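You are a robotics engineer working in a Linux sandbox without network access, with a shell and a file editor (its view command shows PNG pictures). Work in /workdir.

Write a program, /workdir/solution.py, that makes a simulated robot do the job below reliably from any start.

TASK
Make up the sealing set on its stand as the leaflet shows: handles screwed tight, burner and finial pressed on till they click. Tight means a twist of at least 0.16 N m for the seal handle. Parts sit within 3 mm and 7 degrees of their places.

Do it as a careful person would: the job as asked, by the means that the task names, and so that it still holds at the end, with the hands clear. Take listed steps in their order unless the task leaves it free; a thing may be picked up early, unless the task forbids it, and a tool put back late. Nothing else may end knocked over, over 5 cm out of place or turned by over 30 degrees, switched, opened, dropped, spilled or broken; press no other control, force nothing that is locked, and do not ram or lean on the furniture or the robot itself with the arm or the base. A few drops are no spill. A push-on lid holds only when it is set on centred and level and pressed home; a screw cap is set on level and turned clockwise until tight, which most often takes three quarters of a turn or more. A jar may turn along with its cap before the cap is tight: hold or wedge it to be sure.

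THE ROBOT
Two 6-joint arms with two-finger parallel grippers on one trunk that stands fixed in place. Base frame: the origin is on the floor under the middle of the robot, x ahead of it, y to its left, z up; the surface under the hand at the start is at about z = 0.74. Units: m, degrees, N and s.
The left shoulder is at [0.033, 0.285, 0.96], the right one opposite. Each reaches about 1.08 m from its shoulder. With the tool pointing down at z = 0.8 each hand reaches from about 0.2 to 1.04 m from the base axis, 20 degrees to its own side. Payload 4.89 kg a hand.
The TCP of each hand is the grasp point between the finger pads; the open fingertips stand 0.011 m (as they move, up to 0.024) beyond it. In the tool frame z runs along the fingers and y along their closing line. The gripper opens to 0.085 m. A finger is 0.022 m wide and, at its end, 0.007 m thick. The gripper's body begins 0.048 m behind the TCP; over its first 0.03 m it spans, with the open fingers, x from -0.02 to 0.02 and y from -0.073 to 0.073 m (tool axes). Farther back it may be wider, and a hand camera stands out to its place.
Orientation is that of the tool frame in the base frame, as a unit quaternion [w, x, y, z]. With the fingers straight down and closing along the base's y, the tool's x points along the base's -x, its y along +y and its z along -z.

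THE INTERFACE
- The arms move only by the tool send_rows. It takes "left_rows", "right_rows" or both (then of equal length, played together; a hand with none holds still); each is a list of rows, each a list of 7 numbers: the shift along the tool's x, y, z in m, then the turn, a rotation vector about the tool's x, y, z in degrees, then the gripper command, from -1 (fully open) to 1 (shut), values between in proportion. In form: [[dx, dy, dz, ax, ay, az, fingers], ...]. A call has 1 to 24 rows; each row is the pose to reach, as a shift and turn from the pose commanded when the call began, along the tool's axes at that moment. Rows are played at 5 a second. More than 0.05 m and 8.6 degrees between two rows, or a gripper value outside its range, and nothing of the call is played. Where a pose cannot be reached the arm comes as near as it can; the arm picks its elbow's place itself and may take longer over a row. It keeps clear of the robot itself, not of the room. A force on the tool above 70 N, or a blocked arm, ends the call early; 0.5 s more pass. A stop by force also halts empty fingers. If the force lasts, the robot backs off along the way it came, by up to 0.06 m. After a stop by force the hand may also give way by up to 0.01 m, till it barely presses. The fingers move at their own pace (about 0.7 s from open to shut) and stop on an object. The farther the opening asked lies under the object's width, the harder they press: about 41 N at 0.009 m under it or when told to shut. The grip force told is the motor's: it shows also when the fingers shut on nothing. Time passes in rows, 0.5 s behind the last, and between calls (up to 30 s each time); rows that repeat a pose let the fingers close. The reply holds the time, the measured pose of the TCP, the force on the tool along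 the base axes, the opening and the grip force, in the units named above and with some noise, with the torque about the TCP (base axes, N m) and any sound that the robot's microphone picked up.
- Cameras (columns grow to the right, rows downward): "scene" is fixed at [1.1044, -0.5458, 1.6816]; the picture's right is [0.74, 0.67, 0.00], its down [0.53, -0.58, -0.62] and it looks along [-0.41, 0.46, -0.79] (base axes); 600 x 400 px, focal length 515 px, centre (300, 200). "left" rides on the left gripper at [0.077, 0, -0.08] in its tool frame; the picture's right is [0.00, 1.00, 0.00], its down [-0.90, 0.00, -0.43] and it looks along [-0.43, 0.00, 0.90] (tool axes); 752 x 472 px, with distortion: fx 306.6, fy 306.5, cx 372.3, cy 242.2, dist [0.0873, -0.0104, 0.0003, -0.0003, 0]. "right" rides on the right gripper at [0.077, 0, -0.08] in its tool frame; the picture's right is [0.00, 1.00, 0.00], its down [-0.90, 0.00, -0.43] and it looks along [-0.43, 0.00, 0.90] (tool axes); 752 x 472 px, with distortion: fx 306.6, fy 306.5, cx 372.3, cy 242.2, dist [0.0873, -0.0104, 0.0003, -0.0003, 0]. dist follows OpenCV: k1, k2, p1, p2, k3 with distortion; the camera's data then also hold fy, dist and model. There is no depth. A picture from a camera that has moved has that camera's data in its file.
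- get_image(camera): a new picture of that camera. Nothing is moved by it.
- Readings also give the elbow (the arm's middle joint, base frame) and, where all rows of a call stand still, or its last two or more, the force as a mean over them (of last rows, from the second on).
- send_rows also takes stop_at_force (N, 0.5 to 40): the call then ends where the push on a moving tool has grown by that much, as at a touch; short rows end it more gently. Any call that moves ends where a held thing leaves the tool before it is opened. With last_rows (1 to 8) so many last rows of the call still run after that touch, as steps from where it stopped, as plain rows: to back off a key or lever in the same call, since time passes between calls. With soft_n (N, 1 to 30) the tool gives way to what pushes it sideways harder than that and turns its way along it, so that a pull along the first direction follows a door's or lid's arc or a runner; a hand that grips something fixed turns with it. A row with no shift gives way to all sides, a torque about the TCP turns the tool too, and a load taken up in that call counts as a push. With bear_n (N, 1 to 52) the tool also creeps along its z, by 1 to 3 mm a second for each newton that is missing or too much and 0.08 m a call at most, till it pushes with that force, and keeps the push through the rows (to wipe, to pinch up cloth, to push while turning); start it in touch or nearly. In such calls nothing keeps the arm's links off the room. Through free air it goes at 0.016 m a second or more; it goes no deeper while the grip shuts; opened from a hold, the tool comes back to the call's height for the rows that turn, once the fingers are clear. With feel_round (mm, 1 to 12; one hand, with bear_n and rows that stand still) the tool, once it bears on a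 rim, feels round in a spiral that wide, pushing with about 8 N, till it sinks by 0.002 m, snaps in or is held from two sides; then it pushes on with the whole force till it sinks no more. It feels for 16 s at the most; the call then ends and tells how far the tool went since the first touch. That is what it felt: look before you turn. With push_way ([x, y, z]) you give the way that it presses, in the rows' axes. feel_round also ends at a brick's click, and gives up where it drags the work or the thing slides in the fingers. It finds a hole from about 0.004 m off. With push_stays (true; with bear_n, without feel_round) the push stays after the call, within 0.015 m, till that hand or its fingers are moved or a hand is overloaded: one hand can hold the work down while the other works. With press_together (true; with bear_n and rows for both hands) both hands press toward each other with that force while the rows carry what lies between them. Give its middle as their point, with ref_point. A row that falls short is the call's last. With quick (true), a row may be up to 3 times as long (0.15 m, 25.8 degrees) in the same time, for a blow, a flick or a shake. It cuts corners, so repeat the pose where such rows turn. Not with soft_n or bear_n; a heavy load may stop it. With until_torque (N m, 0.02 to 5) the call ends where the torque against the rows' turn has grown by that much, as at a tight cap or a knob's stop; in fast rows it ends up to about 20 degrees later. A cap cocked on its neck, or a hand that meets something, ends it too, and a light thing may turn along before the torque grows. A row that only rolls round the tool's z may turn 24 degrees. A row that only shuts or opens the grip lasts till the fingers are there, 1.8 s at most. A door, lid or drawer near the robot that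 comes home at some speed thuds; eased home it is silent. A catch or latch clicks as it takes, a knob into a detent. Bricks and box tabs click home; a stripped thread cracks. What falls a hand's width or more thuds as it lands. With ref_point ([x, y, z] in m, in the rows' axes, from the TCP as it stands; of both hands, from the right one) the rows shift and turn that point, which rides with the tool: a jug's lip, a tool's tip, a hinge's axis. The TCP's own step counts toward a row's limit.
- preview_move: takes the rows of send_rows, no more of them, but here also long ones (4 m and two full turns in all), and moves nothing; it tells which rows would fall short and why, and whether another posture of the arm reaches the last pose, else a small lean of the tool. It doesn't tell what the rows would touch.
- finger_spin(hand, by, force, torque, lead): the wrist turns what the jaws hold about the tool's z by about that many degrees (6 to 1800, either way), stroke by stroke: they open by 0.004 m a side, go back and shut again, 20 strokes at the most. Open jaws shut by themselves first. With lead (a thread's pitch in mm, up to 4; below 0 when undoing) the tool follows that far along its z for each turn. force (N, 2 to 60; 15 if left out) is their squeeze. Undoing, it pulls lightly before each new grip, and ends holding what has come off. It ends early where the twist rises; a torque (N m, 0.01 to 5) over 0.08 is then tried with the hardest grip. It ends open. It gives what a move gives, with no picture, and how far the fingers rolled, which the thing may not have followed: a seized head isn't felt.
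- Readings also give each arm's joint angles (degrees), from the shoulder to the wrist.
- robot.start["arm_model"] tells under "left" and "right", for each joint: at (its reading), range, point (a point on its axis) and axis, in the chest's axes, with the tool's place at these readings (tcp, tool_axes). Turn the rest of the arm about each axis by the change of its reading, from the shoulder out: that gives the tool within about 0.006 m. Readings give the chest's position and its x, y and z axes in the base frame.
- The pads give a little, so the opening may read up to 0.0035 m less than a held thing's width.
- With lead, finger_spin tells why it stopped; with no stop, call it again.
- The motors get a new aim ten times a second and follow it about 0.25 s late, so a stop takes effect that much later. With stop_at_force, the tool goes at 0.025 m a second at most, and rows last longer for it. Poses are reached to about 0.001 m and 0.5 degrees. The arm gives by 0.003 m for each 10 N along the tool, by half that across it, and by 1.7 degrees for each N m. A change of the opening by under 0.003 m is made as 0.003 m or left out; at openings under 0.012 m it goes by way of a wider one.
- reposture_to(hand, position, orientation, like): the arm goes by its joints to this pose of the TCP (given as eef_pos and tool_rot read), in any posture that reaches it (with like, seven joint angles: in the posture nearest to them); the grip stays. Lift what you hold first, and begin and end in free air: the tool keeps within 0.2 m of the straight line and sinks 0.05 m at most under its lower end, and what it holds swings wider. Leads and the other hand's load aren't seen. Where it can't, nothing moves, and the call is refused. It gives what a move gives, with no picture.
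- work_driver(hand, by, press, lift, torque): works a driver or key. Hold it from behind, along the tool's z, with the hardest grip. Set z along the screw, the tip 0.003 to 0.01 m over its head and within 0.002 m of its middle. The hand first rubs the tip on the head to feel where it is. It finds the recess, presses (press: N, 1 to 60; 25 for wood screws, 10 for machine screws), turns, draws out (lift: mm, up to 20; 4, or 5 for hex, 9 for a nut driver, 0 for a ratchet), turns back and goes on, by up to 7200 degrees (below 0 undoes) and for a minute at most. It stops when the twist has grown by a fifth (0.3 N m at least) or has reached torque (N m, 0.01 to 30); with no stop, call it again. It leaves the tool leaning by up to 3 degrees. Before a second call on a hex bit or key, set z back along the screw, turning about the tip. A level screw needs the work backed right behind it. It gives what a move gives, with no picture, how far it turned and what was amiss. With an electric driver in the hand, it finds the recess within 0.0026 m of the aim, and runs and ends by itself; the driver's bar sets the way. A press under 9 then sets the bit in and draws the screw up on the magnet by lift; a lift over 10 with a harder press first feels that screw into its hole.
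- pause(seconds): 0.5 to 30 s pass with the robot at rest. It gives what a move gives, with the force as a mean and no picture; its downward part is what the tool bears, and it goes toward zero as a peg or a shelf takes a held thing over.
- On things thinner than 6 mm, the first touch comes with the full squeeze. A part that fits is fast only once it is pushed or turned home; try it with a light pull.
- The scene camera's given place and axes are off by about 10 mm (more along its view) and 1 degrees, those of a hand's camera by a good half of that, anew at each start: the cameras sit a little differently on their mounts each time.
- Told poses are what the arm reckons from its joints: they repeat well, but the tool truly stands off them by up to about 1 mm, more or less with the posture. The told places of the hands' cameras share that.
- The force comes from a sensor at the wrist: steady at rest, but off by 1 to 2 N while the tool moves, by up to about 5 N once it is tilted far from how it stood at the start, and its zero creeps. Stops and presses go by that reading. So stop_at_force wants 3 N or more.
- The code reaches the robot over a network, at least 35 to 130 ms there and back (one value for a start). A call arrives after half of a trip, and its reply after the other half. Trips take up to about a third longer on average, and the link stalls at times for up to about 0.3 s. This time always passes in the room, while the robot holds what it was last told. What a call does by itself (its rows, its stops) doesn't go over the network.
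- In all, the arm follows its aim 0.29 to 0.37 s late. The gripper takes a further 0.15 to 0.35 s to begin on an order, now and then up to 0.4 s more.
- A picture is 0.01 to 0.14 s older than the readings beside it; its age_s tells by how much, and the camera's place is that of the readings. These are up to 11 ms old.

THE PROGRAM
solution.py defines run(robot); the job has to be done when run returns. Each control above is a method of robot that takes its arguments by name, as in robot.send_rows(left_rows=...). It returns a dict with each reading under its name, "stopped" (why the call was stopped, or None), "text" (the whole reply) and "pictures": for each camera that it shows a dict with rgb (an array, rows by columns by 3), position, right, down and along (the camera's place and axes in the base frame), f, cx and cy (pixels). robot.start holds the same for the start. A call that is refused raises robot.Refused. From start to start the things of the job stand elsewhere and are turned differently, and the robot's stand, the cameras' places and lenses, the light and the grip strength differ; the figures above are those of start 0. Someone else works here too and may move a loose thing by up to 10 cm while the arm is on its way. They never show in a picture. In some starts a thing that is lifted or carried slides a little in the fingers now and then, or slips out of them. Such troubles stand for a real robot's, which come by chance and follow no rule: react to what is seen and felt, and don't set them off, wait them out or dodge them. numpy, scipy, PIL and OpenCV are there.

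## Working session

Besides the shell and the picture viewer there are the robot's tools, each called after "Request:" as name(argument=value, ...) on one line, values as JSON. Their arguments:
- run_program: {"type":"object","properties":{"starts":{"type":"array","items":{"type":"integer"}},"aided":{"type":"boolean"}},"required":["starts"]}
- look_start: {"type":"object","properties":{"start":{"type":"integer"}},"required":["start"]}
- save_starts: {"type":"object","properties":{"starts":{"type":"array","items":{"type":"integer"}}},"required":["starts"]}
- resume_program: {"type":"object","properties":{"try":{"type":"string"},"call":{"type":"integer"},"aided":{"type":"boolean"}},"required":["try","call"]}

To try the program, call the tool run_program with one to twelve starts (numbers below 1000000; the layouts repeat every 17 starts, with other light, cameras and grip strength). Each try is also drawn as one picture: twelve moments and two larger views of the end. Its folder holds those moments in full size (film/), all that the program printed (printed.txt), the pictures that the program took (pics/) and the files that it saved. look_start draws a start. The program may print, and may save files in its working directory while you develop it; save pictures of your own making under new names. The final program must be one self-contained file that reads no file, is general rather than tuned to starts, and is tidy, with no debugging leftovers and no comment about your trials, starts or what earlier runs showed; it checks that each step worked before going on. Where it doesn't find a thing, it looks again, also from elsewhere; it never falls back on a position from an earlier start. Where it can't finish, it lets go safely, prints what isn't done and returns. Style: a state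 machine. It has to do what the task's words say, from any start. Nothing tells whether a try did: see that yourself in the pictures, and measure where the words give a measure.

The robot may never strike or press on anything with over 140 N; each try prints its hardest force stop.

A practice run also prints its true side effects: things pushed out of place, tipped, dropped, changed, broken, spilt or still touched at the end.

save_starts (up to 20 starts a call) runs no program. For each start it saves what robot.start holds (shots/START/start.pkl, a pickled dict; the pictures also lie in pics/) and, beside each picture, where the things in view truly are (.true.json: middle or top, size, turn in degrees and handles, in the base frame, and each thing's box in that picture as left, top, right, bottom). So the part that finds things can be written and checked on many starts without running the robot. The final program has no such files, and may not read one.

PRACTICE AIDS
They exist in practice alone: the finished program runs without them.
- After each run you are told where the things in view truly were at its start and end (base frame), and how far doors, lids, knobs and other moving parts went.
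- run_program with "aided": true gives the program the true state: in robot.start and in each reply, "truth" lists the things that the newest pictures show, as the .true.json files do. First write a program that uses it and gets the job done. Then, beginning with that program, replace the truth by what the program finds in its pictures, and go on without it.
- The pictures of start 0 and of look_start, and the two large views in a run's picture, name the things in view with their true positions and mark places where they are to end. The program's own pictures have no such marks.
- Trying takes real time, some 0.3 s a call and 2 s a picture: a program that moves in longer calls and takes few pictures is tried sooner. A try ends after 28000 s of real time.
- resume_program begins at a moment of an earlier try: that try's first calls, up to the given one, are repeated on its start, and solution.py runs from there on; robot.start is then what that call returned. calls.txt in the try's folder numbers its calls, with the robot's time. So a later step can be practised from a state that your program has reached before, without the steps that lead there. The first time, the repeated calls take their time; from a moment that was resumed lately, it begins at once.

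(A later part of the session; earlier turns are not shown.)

```bash
cd /workdir && cat src/c_view.py
```

```text
# ---------------------------------------------------------------- the gripper

OPEN = 0.085
CAMERA_PLACE = np.array([0.077, 0, -0.08])


def fingertip(opening):
    """How far the fingertips stand beyond the TCP at this opening."""
    return np.sqrt(0.0575 ** 2 - (opening / 2 - 0.0057) ** 2) - 0.033


class Gripper:
    """The hand at one opening, as convex prisms: a span along x and an outline in (y, distance behind the TCP)."""

    def __init__(self, opening):
        pad, tip = opening / 2 / MM, -fingertip(opening) / MM
        elbow, top = max(pad + 34, 68), 72 + opening / MM / 4
        fingers = [(11, [(pad, tip), (pad + 7.3, tip), (pad + 7.3, tip + 38), (pad, tip + 38)]),
                   (11.5, [(pad + 7, tip + 6), (pad + 13.5, tip + 6), (pad + 34, tip + 45), (pad + 7, tip + 45)]),
                   (14, [(pad + 1, tip + 38), (pad + 31, tip + 38), (pad + 35, tip + 47), (elbow, top),
                         (pad + 1, top)]),
                   (20, [(pad + 1, tip + 60), (pad + 22, tip + 60), (45, 90), (10, 90)])]
        prisms = [((-x, x), np.multiply(outline, (side, 1))[::side]) for x, outline in fingers for side in (-1, 1)]
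        self.finger_count = len(prisms)
        blocks = [((-21, 21), 30, 47, 80), ((-41, 41), 45, 94, 130), ((-58, -20), 18, 80, 127),
                  ((-30, 30), elbow + 4, top - 4, 100), ((30, 103), 21, 80, 130)]
        prisms += [(x, np.array([(-y, near), (y, near), (y, far), (-y, far)])) for x, y, near, far in blocks]
        planes, self.hulls = [], []
        for (left, right), outline in prisms:
            normals = unit(np.roll(outline, -1, 0) - outline)[:, ::-1] * [1, -1]
            planes.append([(-1, 0, 0, left), (1, 0, 0, -right),
                           *((0, n[0], -n[1], -n @ corner) for n, corner in zip(normals, outline))])
            self.hulls.append(np.array([(x, y, -behind) for x in (left, right) for y, behind in outline]) * MM)
        self.planes = (np.vstack(planes) * [1, 1, 1, MM]).astype(np.float32)
        self.firsts = np.cumsum([0] + [len(each) for each in planes[:-1]])
        self.corners = np.vstack(self.hulls)

    def distance(self, points):
        """The least distance of any of the points (tool frame) from the hand."""
        if not len(points):
            return np.inf
        beyond = self.planes[:, :3] @ points.T.astype(np.float32) + self.planes[:, 3:]
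        return float(min(part.max(axis=0).min() for part in np.split(beyond, self.firsts[1:])))


@cache
def gripper_at(half_millimetres):
    return Gripper(half_millimetres * MM / 2)


def gripper(opening):
    return gripper_at(round(2 * opening / MM))


# ---------------------------------------------------------------- pictures

USUAL_WOOD = np.array([220.0, 188, 138])


class Camera:
    """What a camera's pictures share: its error of place (mm) and turn (degrees), and the stand's colour in them."""

    def __init__(self):
        self.mount, self.wood, self.tools = np.zeros(6), USUAL_WOOD, []

    def steadied(self, tool, told):
        """The pose of the tool that carries the camera, by the mean of how the two stood in all pictures so far."""
        self.tools.append(told.inverse() @ tool)
        return told @ Pose(np.mean([each.p for each in self.tools], axis=0),
                           Rotation.from_matrix([each.R for each in self.tools]).mean().as_matrix())


class View:
    def __init__(self, picture, camera, tool=None, opening=OPEN):
        self.image, self.camera, self.opening = picture['rgb'], camera, opening
        axes = np.c_[picture['right'], picture['down'], picture['along']]
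        self.told = Pose(picture['position'], Rotation.from_matrix(axes).as_matrix())
        self.focal = np.array([picture['f'], picture.get('fy', picture['f'])])
        self.centre = np.array([picture['cx'], picture['cy']]) - 0.5
        self.distortion = picture.get('dist', np.zeros(5))
        self.tool = None if tool is None else camera.steadied(tool, self.told)
        self.carried = []
        self.update()

    def mounted(self, mount):
        return self.told @ Pose(mount[:3] * MM, turn(mount[3:], 1))

    def update(self):
        """Takes over the camera's present mount error, and masks the hand."""
        self.pose = self.mounted(self.camera.mount)
        self.free = np.ones(self.image.shape[:2], np.uint8)
        if self.tool is not None:
            hand = gripper(self.opening)
            for hull in hand.hulls[:hand.finger_count + 1]:
                self.fill(self.free, self.tool.out(hull), 0)
        self.free = cv2.erode(self.free, np.ones((9, 9), np.uint8), borderValue=0)

    @cached_property
    def rgb(self):
        return self.image.astype(np.float32)

    @cached_property
    def level(self):
        """The brightness halfway between the two sides of an edge."""
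        light, near = self.rgb.mean(axis=2), np.ones((5, 5), np.uint8)
        return (cv2.dilate(light, near) + cv2.erode(light, near)) / 2

    @cached_property
    def materials(self):
        """For each material, where the picture has its colour. Colours are taken relative to the stand's wood."""
        smooth = cv2.GaussianBlur(self.rgb, (0, 0), 0.8) + 10
        red, green, blue = np.log(smooth / (self.camera.wood + 10)).transpose(2, 0, 1).astype(np.float32)
        warm, cool = red - green, blue - green
        contrast = cv2.morphologyEx(green, cv2.MORPH_GRADIENT, np.ones((11, 11), np.uint8))
        masks = {'red': (warm > 0.35) & (cool > -0.3 * warm),
                 'copper': (warm > 0.27) & (cool < -0.25 * warm) & (cool > -1.5 * warm),
                 'brass': (cool < -0.36) & (warm < 0.28) & (warm > -0.15),
                 'green': (warm < -0.13) & (cool < 0.05),
                 'blue': (cool > 0.27) & (red < -0.4),
                 'dark wood': (red < -0.7) & (np.abs(warm) < 0.2) & (np.abs(cool - 0.07) < 0.2),
                 'steel': (warm < 0.04) & (np.abs(cool - 0.21) < 0.15) & (contrast > 0.22)}
        return {name: mask.astype(np.uint8) * 255 for name, mask in masks.items()}

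    @cached_property
    def grain(self):
        """The direction of the edge at each pixel as a doubled angle, of length 1 where the edge is clear."""
        light = np.log(cv2.GaussianBlur(self.rgb, (0, 0), 1.0) + 40)
        gx, gy = (cv2.Sobel(light, cv2.CV_32F, *way, scale=1 / 8) for way in ((1, 0), (0, 1)))
        doubled = np.dstack([(gx * gx - gy * gy).mean(axis=2), (2 * gx * gy).mean(axis=2)])
        return doubled / ((gx * gx + gy * gy).mean(axis=2, keepdims=True) + 0.015 ** 2) * self.free[..., None]

    def project(self, points, pose=None):
        local = (pose or self.pose).into(points)
        depth = np.maximum(local[..., 2], 1e-4)
        x, y = np.clip(local[..., 0] / depth, -2, 2), np.clip(local[..., 1] / depth, -1.4, 1.4)
        k1, k2, p1, p2, k3 = self.distortion
        r2 = x * x + y * y
        gain = 1 + r2 * (k1 + r2 * (k2 + r2 * k3))
        bent = [x * gain + 2 * p1 * x * y + p2 * (r2 + 2 * x * x), y * gain + p1 * (r2 + 2 * y * y) + 2 * p2 * x * y]
        return np.stack(bent, axis=-1) * self.focal + self.centre

    def fill(self, image, points, value):
        corners = np.round(self.project(points) * 16).astype(np.int32)
        cv2.fillConvexPoly(image, cv2.convexHull(corners), value, shift=4)

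    def sample(self, pixels, image=None, method=cv2.INTER_LINEAR):
        """Values at pixel positions of any array shape; zero outside the picture."""
        image = self.rgb if image is None else image
        flat = pixels.reshape(-1, 2)
        padded = np.zeros((len(flat) // 1024 + 1, 1024, 2), np.float32)
        padded.reshape(-1, 2)[:len(flat)] = flat
        values = cv2.remap(image, padded, None, method).reshape(-1, *image.shape[2:])
        return values[:len(flat)].reshape(pixels.shape[:-1] + image.shape[2:])

    def shows(self, pixels):
        return self.sample(pixels, self.free, cv2.INTER_NEAREST) > 0

    def visible(self, thing, points, others):
        """Which of a thing's points neither the fingers, the thing itself nor other things hide."""
        pixels = self.project(points)
        if thing in self.carried:
            seen = ((pixels > 4) & (pixels < np.subtract(self.image.shape[1::-1], 5))).all(axis=1)
        else:
            seen = self.shows(pixels)
        eye = self.pose.p
        seen &= ~thing.hides(points, eye, -0.3 * MM)
        for other in self.before(thing, others):
            seen &= ~other.hides(points + unit(eye - points) * 2 * MM, eye, 0.8 * MM)
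        return seen

    def before(self, thing, others):
        """The things that may stand between the camera and a thing."""
        eye, way = self.pose.p, thing.middle - self.pose.p
        return [other for other in [*others, *self.carried] if other is not thing
                and length(other.middle - eye - way * np.clip((other.middle - eye) @ way / (way @ way), 0, 1))
                < other.shape.size + thing.shape.size]


@dataclass
class Trace:
    """Edge points of a model and where a picture shows them, along their normals."""
    view: View
    points: np.ndarray
    normals: np.ndarray
    found: np.ndarray
    weights: np.ndarray

    def misses(self, pose, camera=None):
        return ((self.view.project(pose.out(self.points), camera) - self.found) * self.normals).sum(axis=1)

    def agreement(self, pose, within=1.0):
        return np.sqrt(self.weights) * (np.abs(self.misses(pose)) < within)


def trace(view, thing, others, reach):
    """Looks for each visible edge point of the thing within reach pixels across the edge."""
    points, tangents, is_rim = thing.edges(view.pose.p)
    seen = view.visible(thing, points, others)
    points, tangents, is_rim = points[seen], tangents[seen], is_rim[seen]
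    pixels = view.project(points)
    along = view.project(points + 0.1 * MM * tangents) - pixels
    normals = unit(along)[:, ::-1] * [-1, 1]
    offsets = np.arange(-reach - 1.5, reach + 1.6, 0.5)
    across = pixels[:, None] + offsets[:, None] * normals[:, None]
    strips = [view.sample(across + side * unit(along)[:, None], method=cv2.INTER_CUBIC) for side in (-1, 0, 1)]
    profile = sum(strips) / 3
    change = (profile[:, 2:] - profile[:, :-2]) * 100 / (view.sample(across[:, 1:-1], view.level)[..., None] + 40)
    slope = np.where(is_rim[:, None], change.mean(axis=2), np.sqrt((change ** 2).mean(axis=2)))
    before, here, after = slope[:, :-2], slope[:, 1:-1], slope[:, 2:]
    offsets = offsets[2:-2]
    peaks = np.where((here >= before) & (here > after), np.maximum(here, 0), 0)
    best = np.argmax(np.sqrt(peaks) * np.exp(-0.5 * (offsets / reach) ** 2), axis=1)
    before, here, after, peak = (values[np.arange(len(best)), best] for values in (before, here, after, peaks))
    shift = offsets[best] + np.clip(0.25 * (before - after) / np.minimum(before - 2 * here + after, -1e-6), -0.3, 0.3)
    weights = np.clip((peak - 1.2) / 3, 0, 1)
    return Trace(view, thing.pose.into(points), normals, pixels + shift[:, None] * normals, weights)


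def support(traces, pose, within=1.0):
    """The share of the visible edge points that the pictures bear out, and their number."""
    agree = np.concatenate([t.agreement(pose, within) for t in traces])
    return float(agree.sum() / max(len(agree), 1)), len(agree)


def fit(thing, views, others, shift_mm, turn_degrees, reaches=(6, 3, 1.5), axes=np.eye(3)):
    """Moves the thing onto its edges in the pictures and returns their support. shift_mm and turn_degrees tell how
    uncertain its pose is along and about each of the axes."""
    first, pivot = thing.pose, thing.middle
    scales = np.r_[np.multiply(shift_mm, MM), turn_degrees]
    free = np.flatnonzero(scales)
    change = np.zeros(6)

    def posed(values):
        amounts = values * scales
        return first.turned(turn(axes @ amounts[3:], 1), pivot).shifted(axes @ amounts[:3])

    for reach in reaches:
        traces = [trace(view, thing, others, reach) for view in views]
        traces = [t for t in traces if len(t.points)]
        if not traces:
            return 0.0, 0

        def misses(values):
            pose = posed(values)
            return np.concatenate([t.misses(pose) for t in traces])

        now = misses(change)
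        slopes = np.stack([(misses(change + 1e-3 * np.eye(6)[k]) - now) * 1e3 for k in free], axis=1)
        trust = np.concatenate([t.weights for t in traces])
        step = np.zeros(len(free))
        for width in np.geomspace(reach, max(reach / 4, 0.4), 6):
            weighted = slopes.T * trust / (1 + ((now + slopes @ step) / width) ** 2) ** 2
            step = -np.linalg.solve(weighted @ slopes + np.eye(len(free)), weighted @ now + change[free])
        change[free] += step
        thing.pose = posed(change)
    return support(traces, thing.pose)


def calibrate(stand, views):
    """Finds the stand's pose and a camera's mount error together, from several of its pictures."""
    camera = views[0].camera
    start = np.r_[stand.pose.p[:2] / MM, TABLE_Z / MM, bearing(stand.pose.R[:, 0]), np.zeros(6)]
    spread = np.array([30, 30, 0.02, 10, 8, 8, 10, 1, 1, 1])
    traces = []
    for view in views:
        single = stand.at(stand.pose)
        match(single, [view], 70 * MM, 9)
        share, count = fit(single, [view], [], (20, 20, 20), (1.5, 1.5, 5), (8, 5, 3, 2))
        if share > 0.6 and count > 100:
            traces.append(trace(view, single, [], 2))
    if len(traces) < 3:
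        return False

    def misses(values, width):
        pose = flat_pose(*values[:3] * MM, values[3])
        return np.concatenate([t.misses(pose, t.view.mounted(values[4:])) * t.weights for t in traces]
                              + [(values - start) / spread * width])

    best = start
    for width, reach in ((1.0, 2.5), (0.3, 1.5), (0.3, 1.5)):
        best = least_squares(misses, best, args=(width,), loss='soft_l1', f_scale=width, x_scale=spread).x
        camera.mount, stand.pose = best[4:], flat_pose(*best[:3] * MM, best[3])
        for view in views:
            view.update()
        traces = [trace(view, stand, [], reach) for view in views]
    camera.wood = wood_colour(stand, views)
    return support(traces, stand.pose, 0.8)[0] > 0.65


def wood_colour(stand, views):
    """The colour of the stand's bare top. An overexposed channel is made up from the next one."""
    bare = stand.pose.out(np.array(list(itertools.product(range(-120, 60, 10), (-20, -5, 10), [28]))) * MM)
    colours = [view.sample(pixels[view.shows(pixels)]) for view in views for pixels in [view.project(bare)]]
    wood = np.median(np.vstack(colours), axis=0)
    for k in (1, 0):
        if wood[k] > 250:
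            wood[k] = max(wood[k], wood[k + 1] * USUAL_WOOD[k] / USUAL_WOOD[k + 1])
    return wood


def align(view, stand):
    """Corrects the pose of the fixed camera by where it shows the stand."""
    seen = stand.at(stand.pose)
    match(seen, [view], 0.06, 6)
    if fit(seen, [view], [], (15, 15, 15), (1, 1, 1), (4, 3, 2, 1.5))[0] > 0.4:
        view.pose = stand.pose @ seen.pose.inverse() @ view.pose


@cache
def pattern(kind, cell):
    """The stand's brightness or a tray's orange rim as seen from above, and the height of that pattern."""
    half_x, half_y = SHAPES[kind].high[:2] / MM
    x, y = np.meshgrid(*(np.arange(-count, count + 1) * cell / MM
                         for count in np.round((np.array([half_x, half_y]) + 10) * MM / cell)))
    inset = np.minimum(half_x - np.abs(x), half_y - np.abs(y))
    if kind != 'stand':
        return np.exp(-0.5 * ((inset - 3) / 3.5) ** 2).astype(np.float32), 11 * MM
    light = np.where(inset > 0, 1, 0.55)
    for holes, half in ((SOCKETS, 13.5), (BATON_HOLES, 6.6)):
        for hole_x, hole_y in holes:
            light[(np.abs(x - hole_x) < half) & (np.abs(y - hole_y) < half)] = 0
    light[np.hypot(x - WELL[0], y - WELL[1]) < 22.6] = 0.1
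    return light.astype(np.float32), STAND_HEIGHT


def from_above(view, kind, grid, cell):
    """What pattern() stands for, at the points of a level grid, and which of them the picture shows."""
    pixels = view.project(grid)
    shown = view.shows(pixels)
    red, _, blue = np.log(view.sample(pixels, cv2.GaussianBlur(view.rgb, (0, 0), 0.8)) + 30).transpose(2, 0, 1)
    if kind == 'stand':
        return blue, shown
    width = 2 * int(9 * MM / cell) + 1
    return np.minimum(cv2.morphologyEx(red - blue, cv2.MORPH_TOPHAT, np.ones((width, width), np.uint8)), 0.25), shown


def match(thing, views, within, degrees, cell=3 * MM):
    """Moves the stand or a tray to where its pattern best matches the pictures, near its present pose. Returns how
    well it does."""
    template, height = pattern(thing.kind, cell)
    rows, columns = template.shape
    margin = int(within / cell)
    half = int(np.hypot(rows, columns) / 2 + 1.42 * margin) + 2
    grid = np.stack(np.meshgrid(*[np.arange(-half, half + 1) * cell] * 2, [height]), axis=-1)[:, :, 0]
    values, shown = map(np.array, zip(*(from_above(view, thing.kind, thing.pose.out(grid), cell) for view in views)))
    if not shown.any():
        return 0.0
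    above = ((values * shown).sum(axis=0) / np.maximum(shown.sum(axis=0), 1)).astype(np.float32)
    above[~shown.any(axis=0)] = np.percentile(values[shown], 70)
    size = np.array([columns, rows]) + 2 * margin
    best = (-1.0, thing.pose)
    for yaw in np.arange(-degrees, degrees + 0.1, 3):
        R = turn(Z, yaw)
        warp = np.c_[R[:2, :2], half - R[:2, :2] @ (size - 1) / 2]
        turned = cv2.warpAffine(above, warp, size, flags=cv2.INTER_LINEAR | cv2.WARP_INVERSE_MAP)
        _, score, _, spot = cv2.minMaxLoc(cv2.matchTemplate(turned, template, cv2.TM_CCOEFF_NORMED))
        if score > best[0]:
            best = score, thing.pose @ Pose(R @ np.r_[np.subtract(spot, margin) * cell, 0], R)
    thing.pose = best[1]
    return best[0]


def match_leaflet(leaflet, views, within, degrees):
    """Moves the leaflet to where the pictures are brightest just inside its border and darkest just outside."""
    points, tangents = (each[::3] for each in leaflet.shape.rims[0][:2])
    inside, outside = (points + gap * MM * np.cross(Z, tangents) for gap in (-7, 7))
    shifts = grid_of(np.zeros(3), within, 6 * MM)[:, None]
    best = (-np.inf, leaflet.pose)
    for yaw in np.arange(-degrees, degrees + 0.1, 2):
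        pose = leaflet.pose.turned(turn(Z, yaw), leaflet.pose.p)
        score = 0
        for view in views:
            light = np.log(cv2.GaussianBlur(view.rgb[..., 2], (0, 0), 1.5) + 30)
            pixels = [view.project(pose.out(border) + shifts) for border in (inside, outside)]
            step = np.clip(view.sample(pixels[0], light) - view.sample(pixels[1], light), -0.25, 0.25)
            score = score + (step * view.shows(pixels[0]) * view.shows(pixels[1])).sum(axis=1)
        if score.max() > best[0]:
            best = score.max(), pose.shifted(shifts[score.argmax(), 0])
    leaflet.pose = best[1]


@cache
def resting_poses(kind, attitude):
    """The ways in which a part can stand or lie on the plane z = 0, or lean on something there, with its middle over
    the origin."""
    shape, poses = SHAPES[kind], []
    step = 180 / round(shape.size / MM * 0.7)
    tilts, rises = shape.tilts[1:] if attitude == 'lying' else (0,), (0,)
    if attitude == 'leaning':
        step = 90 / np.ceil(60 / step)
        tilts, rises = np.arange(0, 91 if shape.reversible else 181, step).round(), (-10, -3, 4, 11)
    for tilt in tilts:
        if tilt % 180:
            yaws = np.arange(0, 180 if shape.reversible and tilt == 90 else 360, step)
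        else:
            yaws = np.arange(0, 90, 10) if shape.square else (0,)
        for yaw, rise in itertools.product(yaws, rises):
            R = turn(Z, yaw) @ turn(Y, tilt)
            poses.append(Pose(-(R @ shape.middle) * [1, 1, 0] + (rise * MM - (shape.skin @ R[2]).min()) * Z, R))
    return poses


def coloured(view, points, material):
    """For points in space: whether the picture shows each, and how much it has the material's colour there. Glare
    hides the colour of brass and copper."""
    pixels = view.project(points)
    shown, colour = view.shows(pixels), view.sample(pixels, view.materials[material]) / 255
    if material in ('brass', 'copper'):
        shown &= (colour > 0.5) | (view.sample(pixels)[..., 0] < 245)
    return shown, colour * shown


def guesses(kind, views, spots, attitude):
    """Poses of a part on the spots at which the pictures have its colour and its outline, the best first."""
    shape, poses, found = SHAPES[kind], resting_poses(kind, attitude), []

    def with_colour(among, points, share):
        shown, colour = np.sum([coloured(view, among[:, None] + points, shape.material) for view in views], axis=0)
        return among[colour.sum(axis=1) > share * np.maximum(shown.sum(axis=1), len(points))]

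    heights = {round(pose.out(shape.middle)[2], 3) for pose in poses}
    spots = with_colour(spots, np.outer(list(heights), Z), 0.15)
    for pose in poses:
        likely = with_colour(spots, pose.out(np.outer([0.25, 0.5, 0.75], Z * shape.height)), 0.5)
        tiles = np.floor(likely / (40 * MM)) @ [1e6, 1e3, 1]
        for tile in np.unique(tiles):
            near = likely[tiles == tile]
            thing = Thing(kind, pose.shifted(near.mean(axis=0)))
            score, count = 0, 0
            for view in views:
                if view.shows(view.project(thing.middle)):
                    points, tangents, _ = (each[::2] for each in thing.edges(view.pose.p))
                    dx, dy = unit(view.project(points + 0.1 * MM * tangents) - view.project(points)).T
                    grain = view.sample(view.project(points + (near - near.mean(axis=0))[:, None]), view.grain)
                    score = score + (grain * np.c_[dy * dy - dx * dx, -2 * dx * dy]).sum(axis=2).mean(axis=1)
                    count += 1
            if count and score.max() > 0.2 * count:
                found.append((score.max() / (count + 0.3), thing.at(pose.shifted(near[score.argmax()]))))
    found.sort(key=lambda entry: -entry[0])
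    return found


def outline_support(thing, traces):
    """The shares of a part's visible edge points that the pictures bear out: of all, of those at its ends, and of
    those at its head."""
    agree, at_end = np.concatenate([t.agreement(thing.pose) for t in traces]), []
    for t in traces:
        along = unit(t.view.project(thing.middle + MM * thing.axis) - t.view.project(thing.middle))
        at_end += list(np.abs(t.normals @ along) > 0.7)
    at_head = (np.concatenate([t.points[:, 2] for t in traces]) > 0.6 * thing.shape.height) | thing.shape.reversible
    return agree.mean(), *((agree[group].sum() + 2 * agree.mean()) / (sum(group) + 2) for group in (at_end, at_head))


def likeness(thing, views, others):
    """How well the pictures bear out all of a part's outline and its colour: from 0 to 1, or None if they hide it."""
    inner, traces, colours = thing.inside, [], []
    for view in views:
        edges = trace(view, thing, others, 1.5)
        shown, colour = coloured(view, inner, thing.shape.material)
        for other in view.before(thing, others):
            shown &= ~other.hides(inner, view.pose.p, MM)
        if len(edges.points) > 0.3 * len(thing.edges(view.pose.p)[0]) and shown.mean() > 0.2:
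            traces.append(edges)
            colours += list(colour[shown])
    if not traces:
        return None
    mirrored = 0.3 if thing.shape.material == 'steel' else 0
    return float(min(outline_support(thing, traces)) * min(np.mean(colours) / 0.7 + mirrored, 1))


def fit_held(part, held, view, others, slack, slanted):
    """The part's pose in the tool's frame as the picture shows it. It may have slid down by up to slack and, if it
    was carried at a slant, turned between the pads. It is taken to have done so only if its edges fit clearly better
    that way and its colour is gone from the place that it would have left."""
    view.carried = [part]
    part.pose = first = view.tool @ held
    eye, axes, pads = view.pose.p, view.tool.R, view.tool.out(Z * (fingertip(view.opening) - 10 * MM))
    behind = 2 * part.inside - eye
    colour = coloured(view, behind, part.shape.material)[1]
    slides, tilts = [0, -4, *range(4, int(slack / MM) + 8, 4)], (0, -8, 8, -16, 16) if slanted else (0,)
    fits = []
    for slide, degrees in itertools.product(slides, tilts):
        part.pose = first.turned(turn(axes[:, 1], degrees), pads).shifted(-Z * slide * MM)
        play = (((1, 0.5, 1.5), (0.7, 3 if degrees else 0.7, 0.7)) if slanted
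                else ((0.2, 0.5, 2), (0.3, 0.3, 0.7 * part.shape.square)))
        count = fit(part, [view], others, *play, (5, 2.5, 1.5), axes)[1]
        whole, ends, _ = outline_support(part, [trace(view, part, others, 1.5)]) if count > 20 else (0, 0, 0)
        score = (whole + min(whole, ends)) / 2
        left_behind = np.mean(colour * ~part.hides(behind, eye, MM))
        fits.append((score - 2 * left_behind - 0.1 * bool(fits) - 0.003 * abs(degrees), part.pose))
        if fits[0][0] > 0.7:
            break
    part.pose = max(fits, key=lambda entry: entry[0])[1]
    return view.tool.inverse() @ part.pose
```

```bash
cd /workdir && cat src/d_arm.py src/e_world.py
```

```text
# ---------------------------------------------------------------- the arms

JOINT_LIMITS = np.array([(-100, 100), (-60, 105), (15, 158), (-20, 215), (25, 155), (-171, 171)])
SIGN = {'left': 1, 'right': -1}
DOWN = np.diag([-1.0, 1, -1])
SHUT = 0.0


class Trouble(Exception):
    """A step did not work out; the state machine decides how to go on."""


def tool_axes(yaw, pitch=0.0):
    return turn(Z, yaw) @ DOWN @ turn(Y, pitch)


def shoulder(side):
    return np.array([0.06, 0.42 * SIGN[side], 0.96])


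def posture(side, tool):
    """The arm's joint angles and the middles of its joints from the hand to the shoulder; None if out of reach.
    The last angle grows as the tool turns about its own z."""
    mirror = np.array([1, -SIGN[side], 1])
    base = shoulder('right')
    x, z = tool.R[:, 0] * mirror, tool.R[:, 2] * mirror
    wrist = tool.p * mirror - 0.242 * z - base
    if length(wrist[:2]) < 0.2:
        return None
    pan = np.arctan2(wrist[1], wrist[0]) - np.arcsin(0.134 / length(wrist[:2]))
    ahead, aside = np.array([[np.cos(pan), np.sin(pan), 0], [-np.sin(pan), np.cos(pan), 0]])
    link = unit(cross(z, aside))
    knuckle = wrist - 0.1 * link
    bend = ((knuckle @ ahead) ** 2 + knuckle[2] ** 2 - 0.425 ** 2 - 0.392 ** 2) / (2 * 0.425 * 0.392)
    if abs(bend) > 1:
        return None
    elbow = np.arccos(bend)
    lift = np.arctan2(knuckle @ ahead, knuckle[2]) - np.arctan2(0.392 * np.sin(elbow), 0.425 + 0.392 * bend)
    angles = np.degrees([pan, lift, elbow, lift + elbow + np.pi / 2 - np.arctan2(link @ ahead, link[2]),
                         np.arccos(z @ aside), -SIGN[side] * np.arctan2(cross(x, link) @ z, -link @ x)])
    if (angles < JOINT_LIMITS[:, 0]).any() or (angles > JOINT_LIMITS[:, 1]).any():
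        return None
    elbow_at = 0.425 * (np.sin(lift) * ahead + np.cos(lift) * Z)
    joints = np.array([wrist + 0.11 * z, wrist, knuckle, knuckle - 0.14 * aside, elbow_at, elbow_at + 0.138 * aside,
                       0.138 * aside])
    return angles, (joints + base) * mirror


def within_reach(side, tool):
    """The pose, drawn toward the shoulder until the arm reaches it."""
    inward = unit((shoulder(side) - tool.p) * [1, 1, 0])
    for by in np.arange(0, 0.4, 0.01):
        if posture(side, tool.shifted(by * inward)):
            return tool.shifted((by + 0.01) * inward) if by else tool
    raise Trouble(f'a place is out of reach of the {side} arm')


def vantage(side, target, yaw, distance, pitch=0):
    """A pose of the tool in which its camera looks at the target from a distance, between and ahead of the fingers."""
    R = tool_axes(bearing(target - shoulder(side)) + yaw, pitch)
    return within_reach(side, Pose(target - R @ (CAMERA_PLACE + distance * unit(Z - 0.3 * X)), R))


def between(side, start, goal):
    """A function from 0..1 to the poses on the straight way, twisting round the way that the wrist allows, and the
    way's length and turn."""
    axis, tilt = unit(cross(start.R[:, 2], goal.R[:, 2])), angle_between(start.R[:, 2], goal.R[:, 2])
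    twist = bearing(((turn(axis, tilt) @ start.R).T @ goal.R)[:, 0])
    ends = [posture(side, pose) for pose in (start, goal)]
    if None not in ends:
        wanted = ends[1][0][5] - ends[0][0][5]
        twist = wanted + wrap(twist - wanted)

    def at(share):
        return Pose(start.p + share * (goal.p - start.p), turn(axis, tilt * share) @ start.R @ turn(Z, twist * share))
    return at, length(goal.p - start.p), float(np.hypot(tilt, twist))


def eased(effort):
    """Shares of a way that takes so many full-speed rows, with a soft start and end."""
    for count in itertools.count(1):
        rows = np.arange(1, count + 1)
        steps = np.minimum(np.minimum(0.5 * rows, 0.22 * rows[::-1] ** 1.4), 1)
        if steps.sum() >= effort:
            return np.cumsum(steps) / steps.sum()


class Hand:
    """One arm. pose is where its tool is measured to be, aim where it was told to go."""

    def __init__(self, robot, side):
        self.robot, self.side = robot, side
        self.camera = Camera()
        self.asked, self.clicked = OPEN, False
        self.read(robot.start)
        self.lose_aim()

    def read(self, reply):
        side = self.side
        w, x, y, z = reply[side + '_tool_rot']
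        self.pose = Pose(reply[side + '_eef_pos'], Rotation.from_quat([x, y, z, w]).as_matrix())
        self.force, self.torque = np.array(reply[side + '_force']), np.array(reply[side + '_ft_torque'])
        self.opening, self.squeeze = reply[side + '_grip_width'], reply[side + '_grip_force']
        self.text, self.stopped = reply.get('text', ''), reply.get('stopped')
        self.clicked |= any(line.startswith('heard') and ('snap' in line or 'click' in line)
                            for line in self.text.splitlines())

    def lose_aim(self):
        self.aim, self.doubt = self.pose, np.diag([1.5 * MM] * 3 + [0.02] * 3) ** 2

    def move_aim(self, pose):
        """Rows are relative to the aim, so an error in its turn grows into an error of place along the way."""
        growth = np.eye(6)
        growth[:3, 3:] = np.cross(np.eye(3), pose.p - self.aim.p).T
        self.aim, self.doubt = pose, growth @ self.doubt @ growth.T + np.diag([0.03 * MM] * 3 + [1e-4] * 3) ** 2

    def correct_aim(self):
        """In free air the tool stands close to its aim: a Kalman step brings the two together."""
        gap = np.r_[self.pose.p - self.aim.p, Rotation.from_matrix(self.pose.R @ self.aim.R.T).as_rotvec()]
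        noise = np.diag([0.5 * MM] * 3 + [0.004] * 3) ** 2
        if gap @ np.linalg.solve(self.doubt + noise, gap) > 40:
            return self.lose_aim()
        gain = self.doubt @ np.linalg.inv(self.doubt + noise)
        change = gain @ gap
        self.aim = Pose(self.aim.p + change[:3], turn(np.degrees(change[3:]), 1) @ self.aim.R)
        self.doubt -= gain @ self.doubt

    def play(self, poses, **options):
        """Sends the tool through the poses, one a row. Returns whether it went all the way."""
        fingers = float(np.clip(1 - 2 * self.asked / OPEN, -1, 1))
        for first in range(0, len(poses), 24):
            batch = poses[first:first + 24]
            steps = [self.aim.inverse() @ pose for pose in batch]
            rows = [[*step.p.tolist(), *Rotation.from_matrix(step.R).as_rotvec(degrees=True).tolist(), fingers]
                    for step in steps]
            self.read(self.robot.send_rows(**{self.side + '_rows': rows}, **options))
            if self.stopped and "row's line" in self.text:
                way = unit(batch[-1].p - self.aim.p)
                self.move_aim(self.aim.shifted(way * ((self.pose.p - self.aim.p) @ way)))
                self.doubt[:3, :3] += np.outer(way, way) * MM ** 2
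                return False
            if self.stopped or 'out of reach' in self.text or 'bear_n' in options:
                self.lose_aim()
                return False
            self.move_aim(batch[-1])
        return True

    def travel(self, *goals, speed=0.07):
        poses = []
        for start, goal in zip([self.aim, *goals], goals):
            at, distance, degrees = between(self.side, start, goal)
            if distance > 0.05 * MM or degrees > 0.05:
                poses += [at(share) for share in eased(max(distance / speed, degrees / 20))]
        if poses:
            if not self.play(poses + poses[-1:], quick=True):
                raise Trouble(f'the {self.side} arm was stopped on its way')
            self.correct_aim()

    def feel(self, way, newtons, row=5 * MM):
        """Moves by way until something pushes back. Returns whether it did."""
        count = max(int(np.ceil(length(way) / row)), 1)
        return not self.play([self.aim.shifted(way * k / count) for k in range(1, count + 1)], stop_at_force=newtons)

    def rest(self, rows=2, **options):
        return self.play([self.aim] * rows, **options)

    def fingers(self, opening):
        self.asked = opening
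        self.rest(1)

    def downward(self):
        return (-self.aim.R[2]).tolist()

    def holds(self, grasp):
        narrowest, widest = max(grasp.width - 6 * MM, 3 * MM), grasp.width + grasp.skew + 3 * MM
        return self.asked == SHUT and narrowest < self.opening < widest

    def look(self):
        picture = self.robot.get_image(camera=self.side)['pictures'][self.side]
        return View(picture, self.camera, self.pose, self.opening)


# ---------------------------------------------------------------- what is on the table

class World:
    """The stand, trays and leaflet, the loose parts, and the steps with the parts that are on the stand. refuted are
    parts that a close look did not bear out; shunned are poses of the tool in which the present step went wrong."""

    def __init__(self):
        self.fixtures, self.loose, self.steps = {}, [], leaflet_steps()
        self.refuted, self.shunned = [], []

    @property
    def stand(self):
        return self.fixtures['stand']

    @property
    def seal_tray(self):
        return self.fixtures['seal tray']

    @property
    def mounted(self):
        return [step.part for step in self.steps if step.part]

    def things(self, apart=None):
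        return [thing for thing in [*self.fixtures.values(), *self.loose, *self.mounted] if thing is not apart]

    def missing(self):
        return Counter(step.kind for step in self.steps if not step.part) - Counter(part.kind for part in self.loose)

    def has_part(self, step):
        return step.part is not None or any(part.kind == step.kind for part in self.loose)

    def floor(self, points):
        """The height of the level surface under each point."""
        heights = np.full(len(points), TABLE_Z)
        for kind in FLOORS.keys() & self.fixtures.keys():
            thing = self.fixtures[kind]
            over = (np.abs(thing.pose.into(points)[:, :2]) < thing.shape.high[:2]).all(axis=1)
            heights[over] = np.maximum(heights[over], TABLE_Z + FLOORS[kind])
        return heights

    def seat(self, step, height):
        """The pose of a step's part with its underside at this height (mm) of the stand."""
        seat = self.stand.pose @ Pose(np.array([*step.place, height]) * MM)
        if step.on and step.on.part:
            seat.p[:2] = step.on.part.pose.out(Z * step.on.part.shape.height)[:2]
        return seat

    def move_stand(self, pose):
        change = pose @ self.stand.pose.inverse()
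        self.stand.pose = pose
        for part in self.mounted:
            part.pose = change @ part.pose

    def height_of(self, part):
        return self.stand.pose.into(part.pose.p)[2] / MM

    def refit_stand(self, views):
        """Takes the stand's pose from pictures, also if it has been moved. Returns whether they bear it out."""
        stand = self.stand.at(self.stand.pose)
        share, count = fit(stand, views, self.loose + self.mounted, (2, 2, 1), (0, 0, 1), (4, 2.5, 1.5))
        if share < 0.55 and match(stand, views, 0.13, 45) > 0.4:
            share, count = fit(stand, views, [], (5, 5, 1), (0, 0, 3), (8, 4, 2.5, 1.5))
        if share < 0.55 or count < 40:
            return False
        self.move_stand(stand.pose)
        return True

    def fit_seated(self, part, views, apart=None, rise_mm=2.5):
        """Fits a part that stands upright in its place on the stand, and returns its likeness."""
        others = self.things(apart or part)
        fit(part, views, others, (0.5, 0.5, rise_mm), (0, 0, part.shape.square), (5, 2.5, 1.5))
        return likeness(part, views, others)

    def find_tray(self, kind, views, near, within=0.11):
        """Looks for a tray round a place. Returns whether its rim is clearly seen."""
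        tray = Thing(kind, flat_pose(*near[:2], TABLE_Z))
        if match(tray, views, within, 45) < 0.35:
            return False
        sure = fit(tray, views, self.loose, (3, 3, 0), (0, 0, 1.5), (4, 2.5, 1.5))[0] > 0.55
        if sure or kind not in self.fixtures:
            self.fixtures[kind] = tray
        return sure

    def find_leaflet(self, views):
        """The leaflet leans back behind the seal tray."""
        behind = Pose((-0.16, 0, 0), turn(Z, 90) @ turn(X, 90 - LEAFLET_LEAN))
        leaflet = self.fixtures['leaflet'] = Thing('leaflet', self.seal_tray.pose @ behind)
        match_leaflet(leaflet, views, 0.12, 10)
        fit(leaflet, views, [], (6, 6, 0), (0, 0, 2), (5, 3, 2))

    def settle(self, part, views, shift_mm=2, others=None):
        """Fits a loose part as it rests on a level floor, or as it leans if that fits clearly better. Returns its
        likeness."""
        others = self.things(part) if others is None else others
        turns = part.shape.square or 10 < part.tilt < 170
        fit(part, views, others, (shift_mm, shift_mm, 0), (0, 0, 10 * turns), (2 * shift_mm, 3, 2, 1.5))
        level = likeness(part, views, others)
        if level and len(views) > 1:
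            leaning = part.at(part.pose)
            fit(leaning, views, others, (1, 1, 2), (4, 4, 2 * turns), (4, 3, 2, 1.5))
            better = likeness(leaning, views, others) or 0
            if better > level + 0.12 and np.abs(leaning.skin - part.skin)[:, 2].max() > 2 * MM:
                part.pose = leaning.pose
                return better
        return level

    def track(self, part, view):
        """Fits a loose part that may have rolled or been nudged a little way, or lie the other way round. Returns its
        likeness."""
        others = self.things(part)

        def fitted(pose, handicap=0.1):
            seen = part.at(pose)
            return (self.settle(seen, [view], 3, others) or 0) - handicap, seen.pose

        fits = [fitted(part.pose, 0), fitted(part.pose @ part.shape.reversal)]
        if fits[0][0] < 0.75:
            fits += [fitted(part.pose.shifted(shift)) for shift in grid_of(np.zeros(3), 12 * MM, 3 * MM)]
        like, part.pose = max(fits, key=lambda entry: entry[0])
        return like

    def times_refuted(self, part):
        return sum(other.kind == part.kind and length(other.middle - part.middle) < 4 * MM for other in self.refuted)

    def overlaps(self, part):
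        """Whether a part would be inside another one, in the table or a tray, or deeper in the stand than its holes
        allow."""
        floor = self.floor(part.middle[None])[0]
        return (part.middle[2] < floor + 2 * MM or part.skin[:, 2].min() < min(floor, TABLE_Z + TRAY_FLOOR) - 6 * MM
                or any(length(other.middle - part.middle) < other.shape.size + part.shape.size
                       and np.mean(other.distance(part.inside) < 0) > 0.1 for other in self.loose + self.mounted))

    def search(self, *areas, dropped=None):
        """Looks for the missing parts in areas, each given by its middle and pictures of it: first for clear standing
        ones, then for lying ones too. Parts of the kind that may have been dropped can also lean on something.
        Returns those found."""
        grids, centres = [], cKDTree([centre[:2] for centre, _ in areas])
        for centre, views in areas:
            spots = grid_of(centre, 0.2 if dropped else 0.26, 2 * MM)
            spots[:, 2] = self.floor(spots)
            own = np.linalg.norm((spots - centre)[:, :2], axis=1) < centres.query(spots[:, :2])[0] + 0.07
            grids.append((spots[own], views))
        found, known = [], len(self.loose)
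        for attitude, least in (('standing', 0.62), ('lying', 0.62), ('leaning', 0.5)):
            for kind, (spots, views) in itertools.product(self.missing(), grids):
                if attitude != 'leaning' or kind == dropped:
                    found += self.candidates(kind, views, spots, attitude)
            for quality, part in sorted(found, key=lambda entry: -entry[0]):
                if quality > least and self.missing()[part.kind] and not self.overlaps(part):
                    self.loose.append(part)
        return self.loose[known:]

    def candidates(self, kind, views, spots, attitude):
        """The best guesses at a part, fitted, each with its quality."""
        found, most = [], self.missing()[kind] + (24 if attitude == 'leaning' else 4)
        for score, part in guesses(kind, views, spots, attitude):
            if len(found) > most or score < 0.2:
                break
            if not self.overlaps(part) and not any(part.is_near(other) for _, other in found):
                bold = part.shape.material in ('red', 'green', 'blue')
                quality = (score + (self.settle(part, views) or 0)) / 2 + 0.08 * bold
                found.append((quality - 0.1 * self.times_refuted(part), part))
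        return found

    def review(self, views, centre, radius):
        """Refits the loose parts near a place, and returns those that are no longer where they were."""
        gone = []
        for part in self.loose:
            if length((part.middle - centre)[:2]) < radius and part not in views[0].carried:
                seen = part.at(part.pose)
                like = self.settle(seen, views, 2.5, self.things(part))
                if like is not None and like < 0.2:
                    gone.append(part)
                elif like is not None and like > 0.55:
                    part.pose = seen.pose
        return gone


MARGIN = 15 * MM
LINK_SHARES = np.linspace(0, 1, 14)[:, None, None]
LINK_RADII = np.array([(0.042, 0.072, 0.072, 0.072, 0.09, 0.09)] + [(0.042, 0.046, 0.046, 0.05, 0.062, 0.06)] * 13)


class Room:
    """The space that the things leave free, apart from the part that is being handled. Gaps count up to MARGIN."""

    def __init__(self, world, apart=None):
        self.world = world
        cloud = np.vstack([thing.skin for thing in world.things(apart)])
        self.cloud = cloud[np.argsort(cloud[:, 2])]
        self.heights = self.cloud[:, 2].copy()
        self.tree = cKDTree(self.cloud)

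    def hand_gap(self, tool, opening, shifts=((0, 0, 0),)):
        """The gap under the hand at a pose, and round it at shifts from that pose."""
        hand = gripper(opening)
        corners = tool.out(hand.corners)
        gap = min((corners[:, 2] - self.world.floor(corners)).min(), MARGIN)
        if gap <= 0:
            return gap
        low, high = hand.corners.min(axis=0) - MARGIN, hand.corners.max(axis=0) + MARGIN
        for shift in shifts:
            local = tool.shifted(shift).into(
                self.cloud[np.searchsorted(self.heights, corners[:, 2].min() + shift[2] - MARGIN):])
            gap = min(gap, hand.distance(local[((local > low) & (local < high)).all(axis=1)]))
            if gap <= 0:
                break
        return gap

    def arm_gap(self, joints):
        middles = joints[:-1] + LINK_SHARES * np.diff(joints, axis=0)
        free = np.minimum(self.tree.query(middles, distance_upper_bound=0.11)[0], middles[..., 2] - TABLE_Z)
        return min((free - LINK_RADII).min(), MARGIN)

    def part_gap(self, skin):
        return min(self.tree.query(skin, distance_upper_bound=MARGIN)[0].min(),
                   (skin[:, 2] - self.world.floor(skin)).min(), MARGIN)

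    def gap(self, hand, tool, load):
        """The least gap round the arm, the hand and the points of its load (tool frame); below zero out of reach."""
        arm = posture(hand.side, tool)
        if arm is None:
            return -1.0
        return min(self.arm_gap(arm[1]), self.hand_gap(tool, hand.opening),
                   self.hand_gap(tool, hand.asked) if load is None else self.part_gap(tool.out(load)))

    def is_clear(self, hand, start, goal, load, margin):
        at, distance, degrees = between(hand.side, start, goal)
        shares = np.linspace(0, 1, int(distance / 0.012 + degrees / 7) + 2)
        return all(self.gap(hand, at(share), load) >= margin for share in shares)

    def route(self, hand, goal, load=None):
        """Waypoints up, across and down to the goal. An empty hand crosses above the height of any loose part."""
        start = hand.aim
        if self.gap(hand, goal, load) < 0:
            raise Trouble(f'there is no room for the {hand.side} arm')
        margins = [min(self.gap(hand, pose, load) - 2 * MM, 3 * MM) for pose in (start, goal)]
        lowest = max(min(start.p[2], goal.p[2]), TABLE_Z + 0.125 if load is None else 0)
        for height in np.arange(lowest, 1.25, 0.015):
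            up, across = (within_reach(hand.side, pose.raised(height)) for pose in (start, goal))
            if (self.is_clear(hand, up, across, load, 0.8 * MARGIN) and self.is_clear(hand, start, up, load, margins[0])
                    and self.is_clear(hand, across, goal, load, margins[1])):
                return up, across, goal
        raise Trouble(f'there is no free way for the {hand.side} arm')
```

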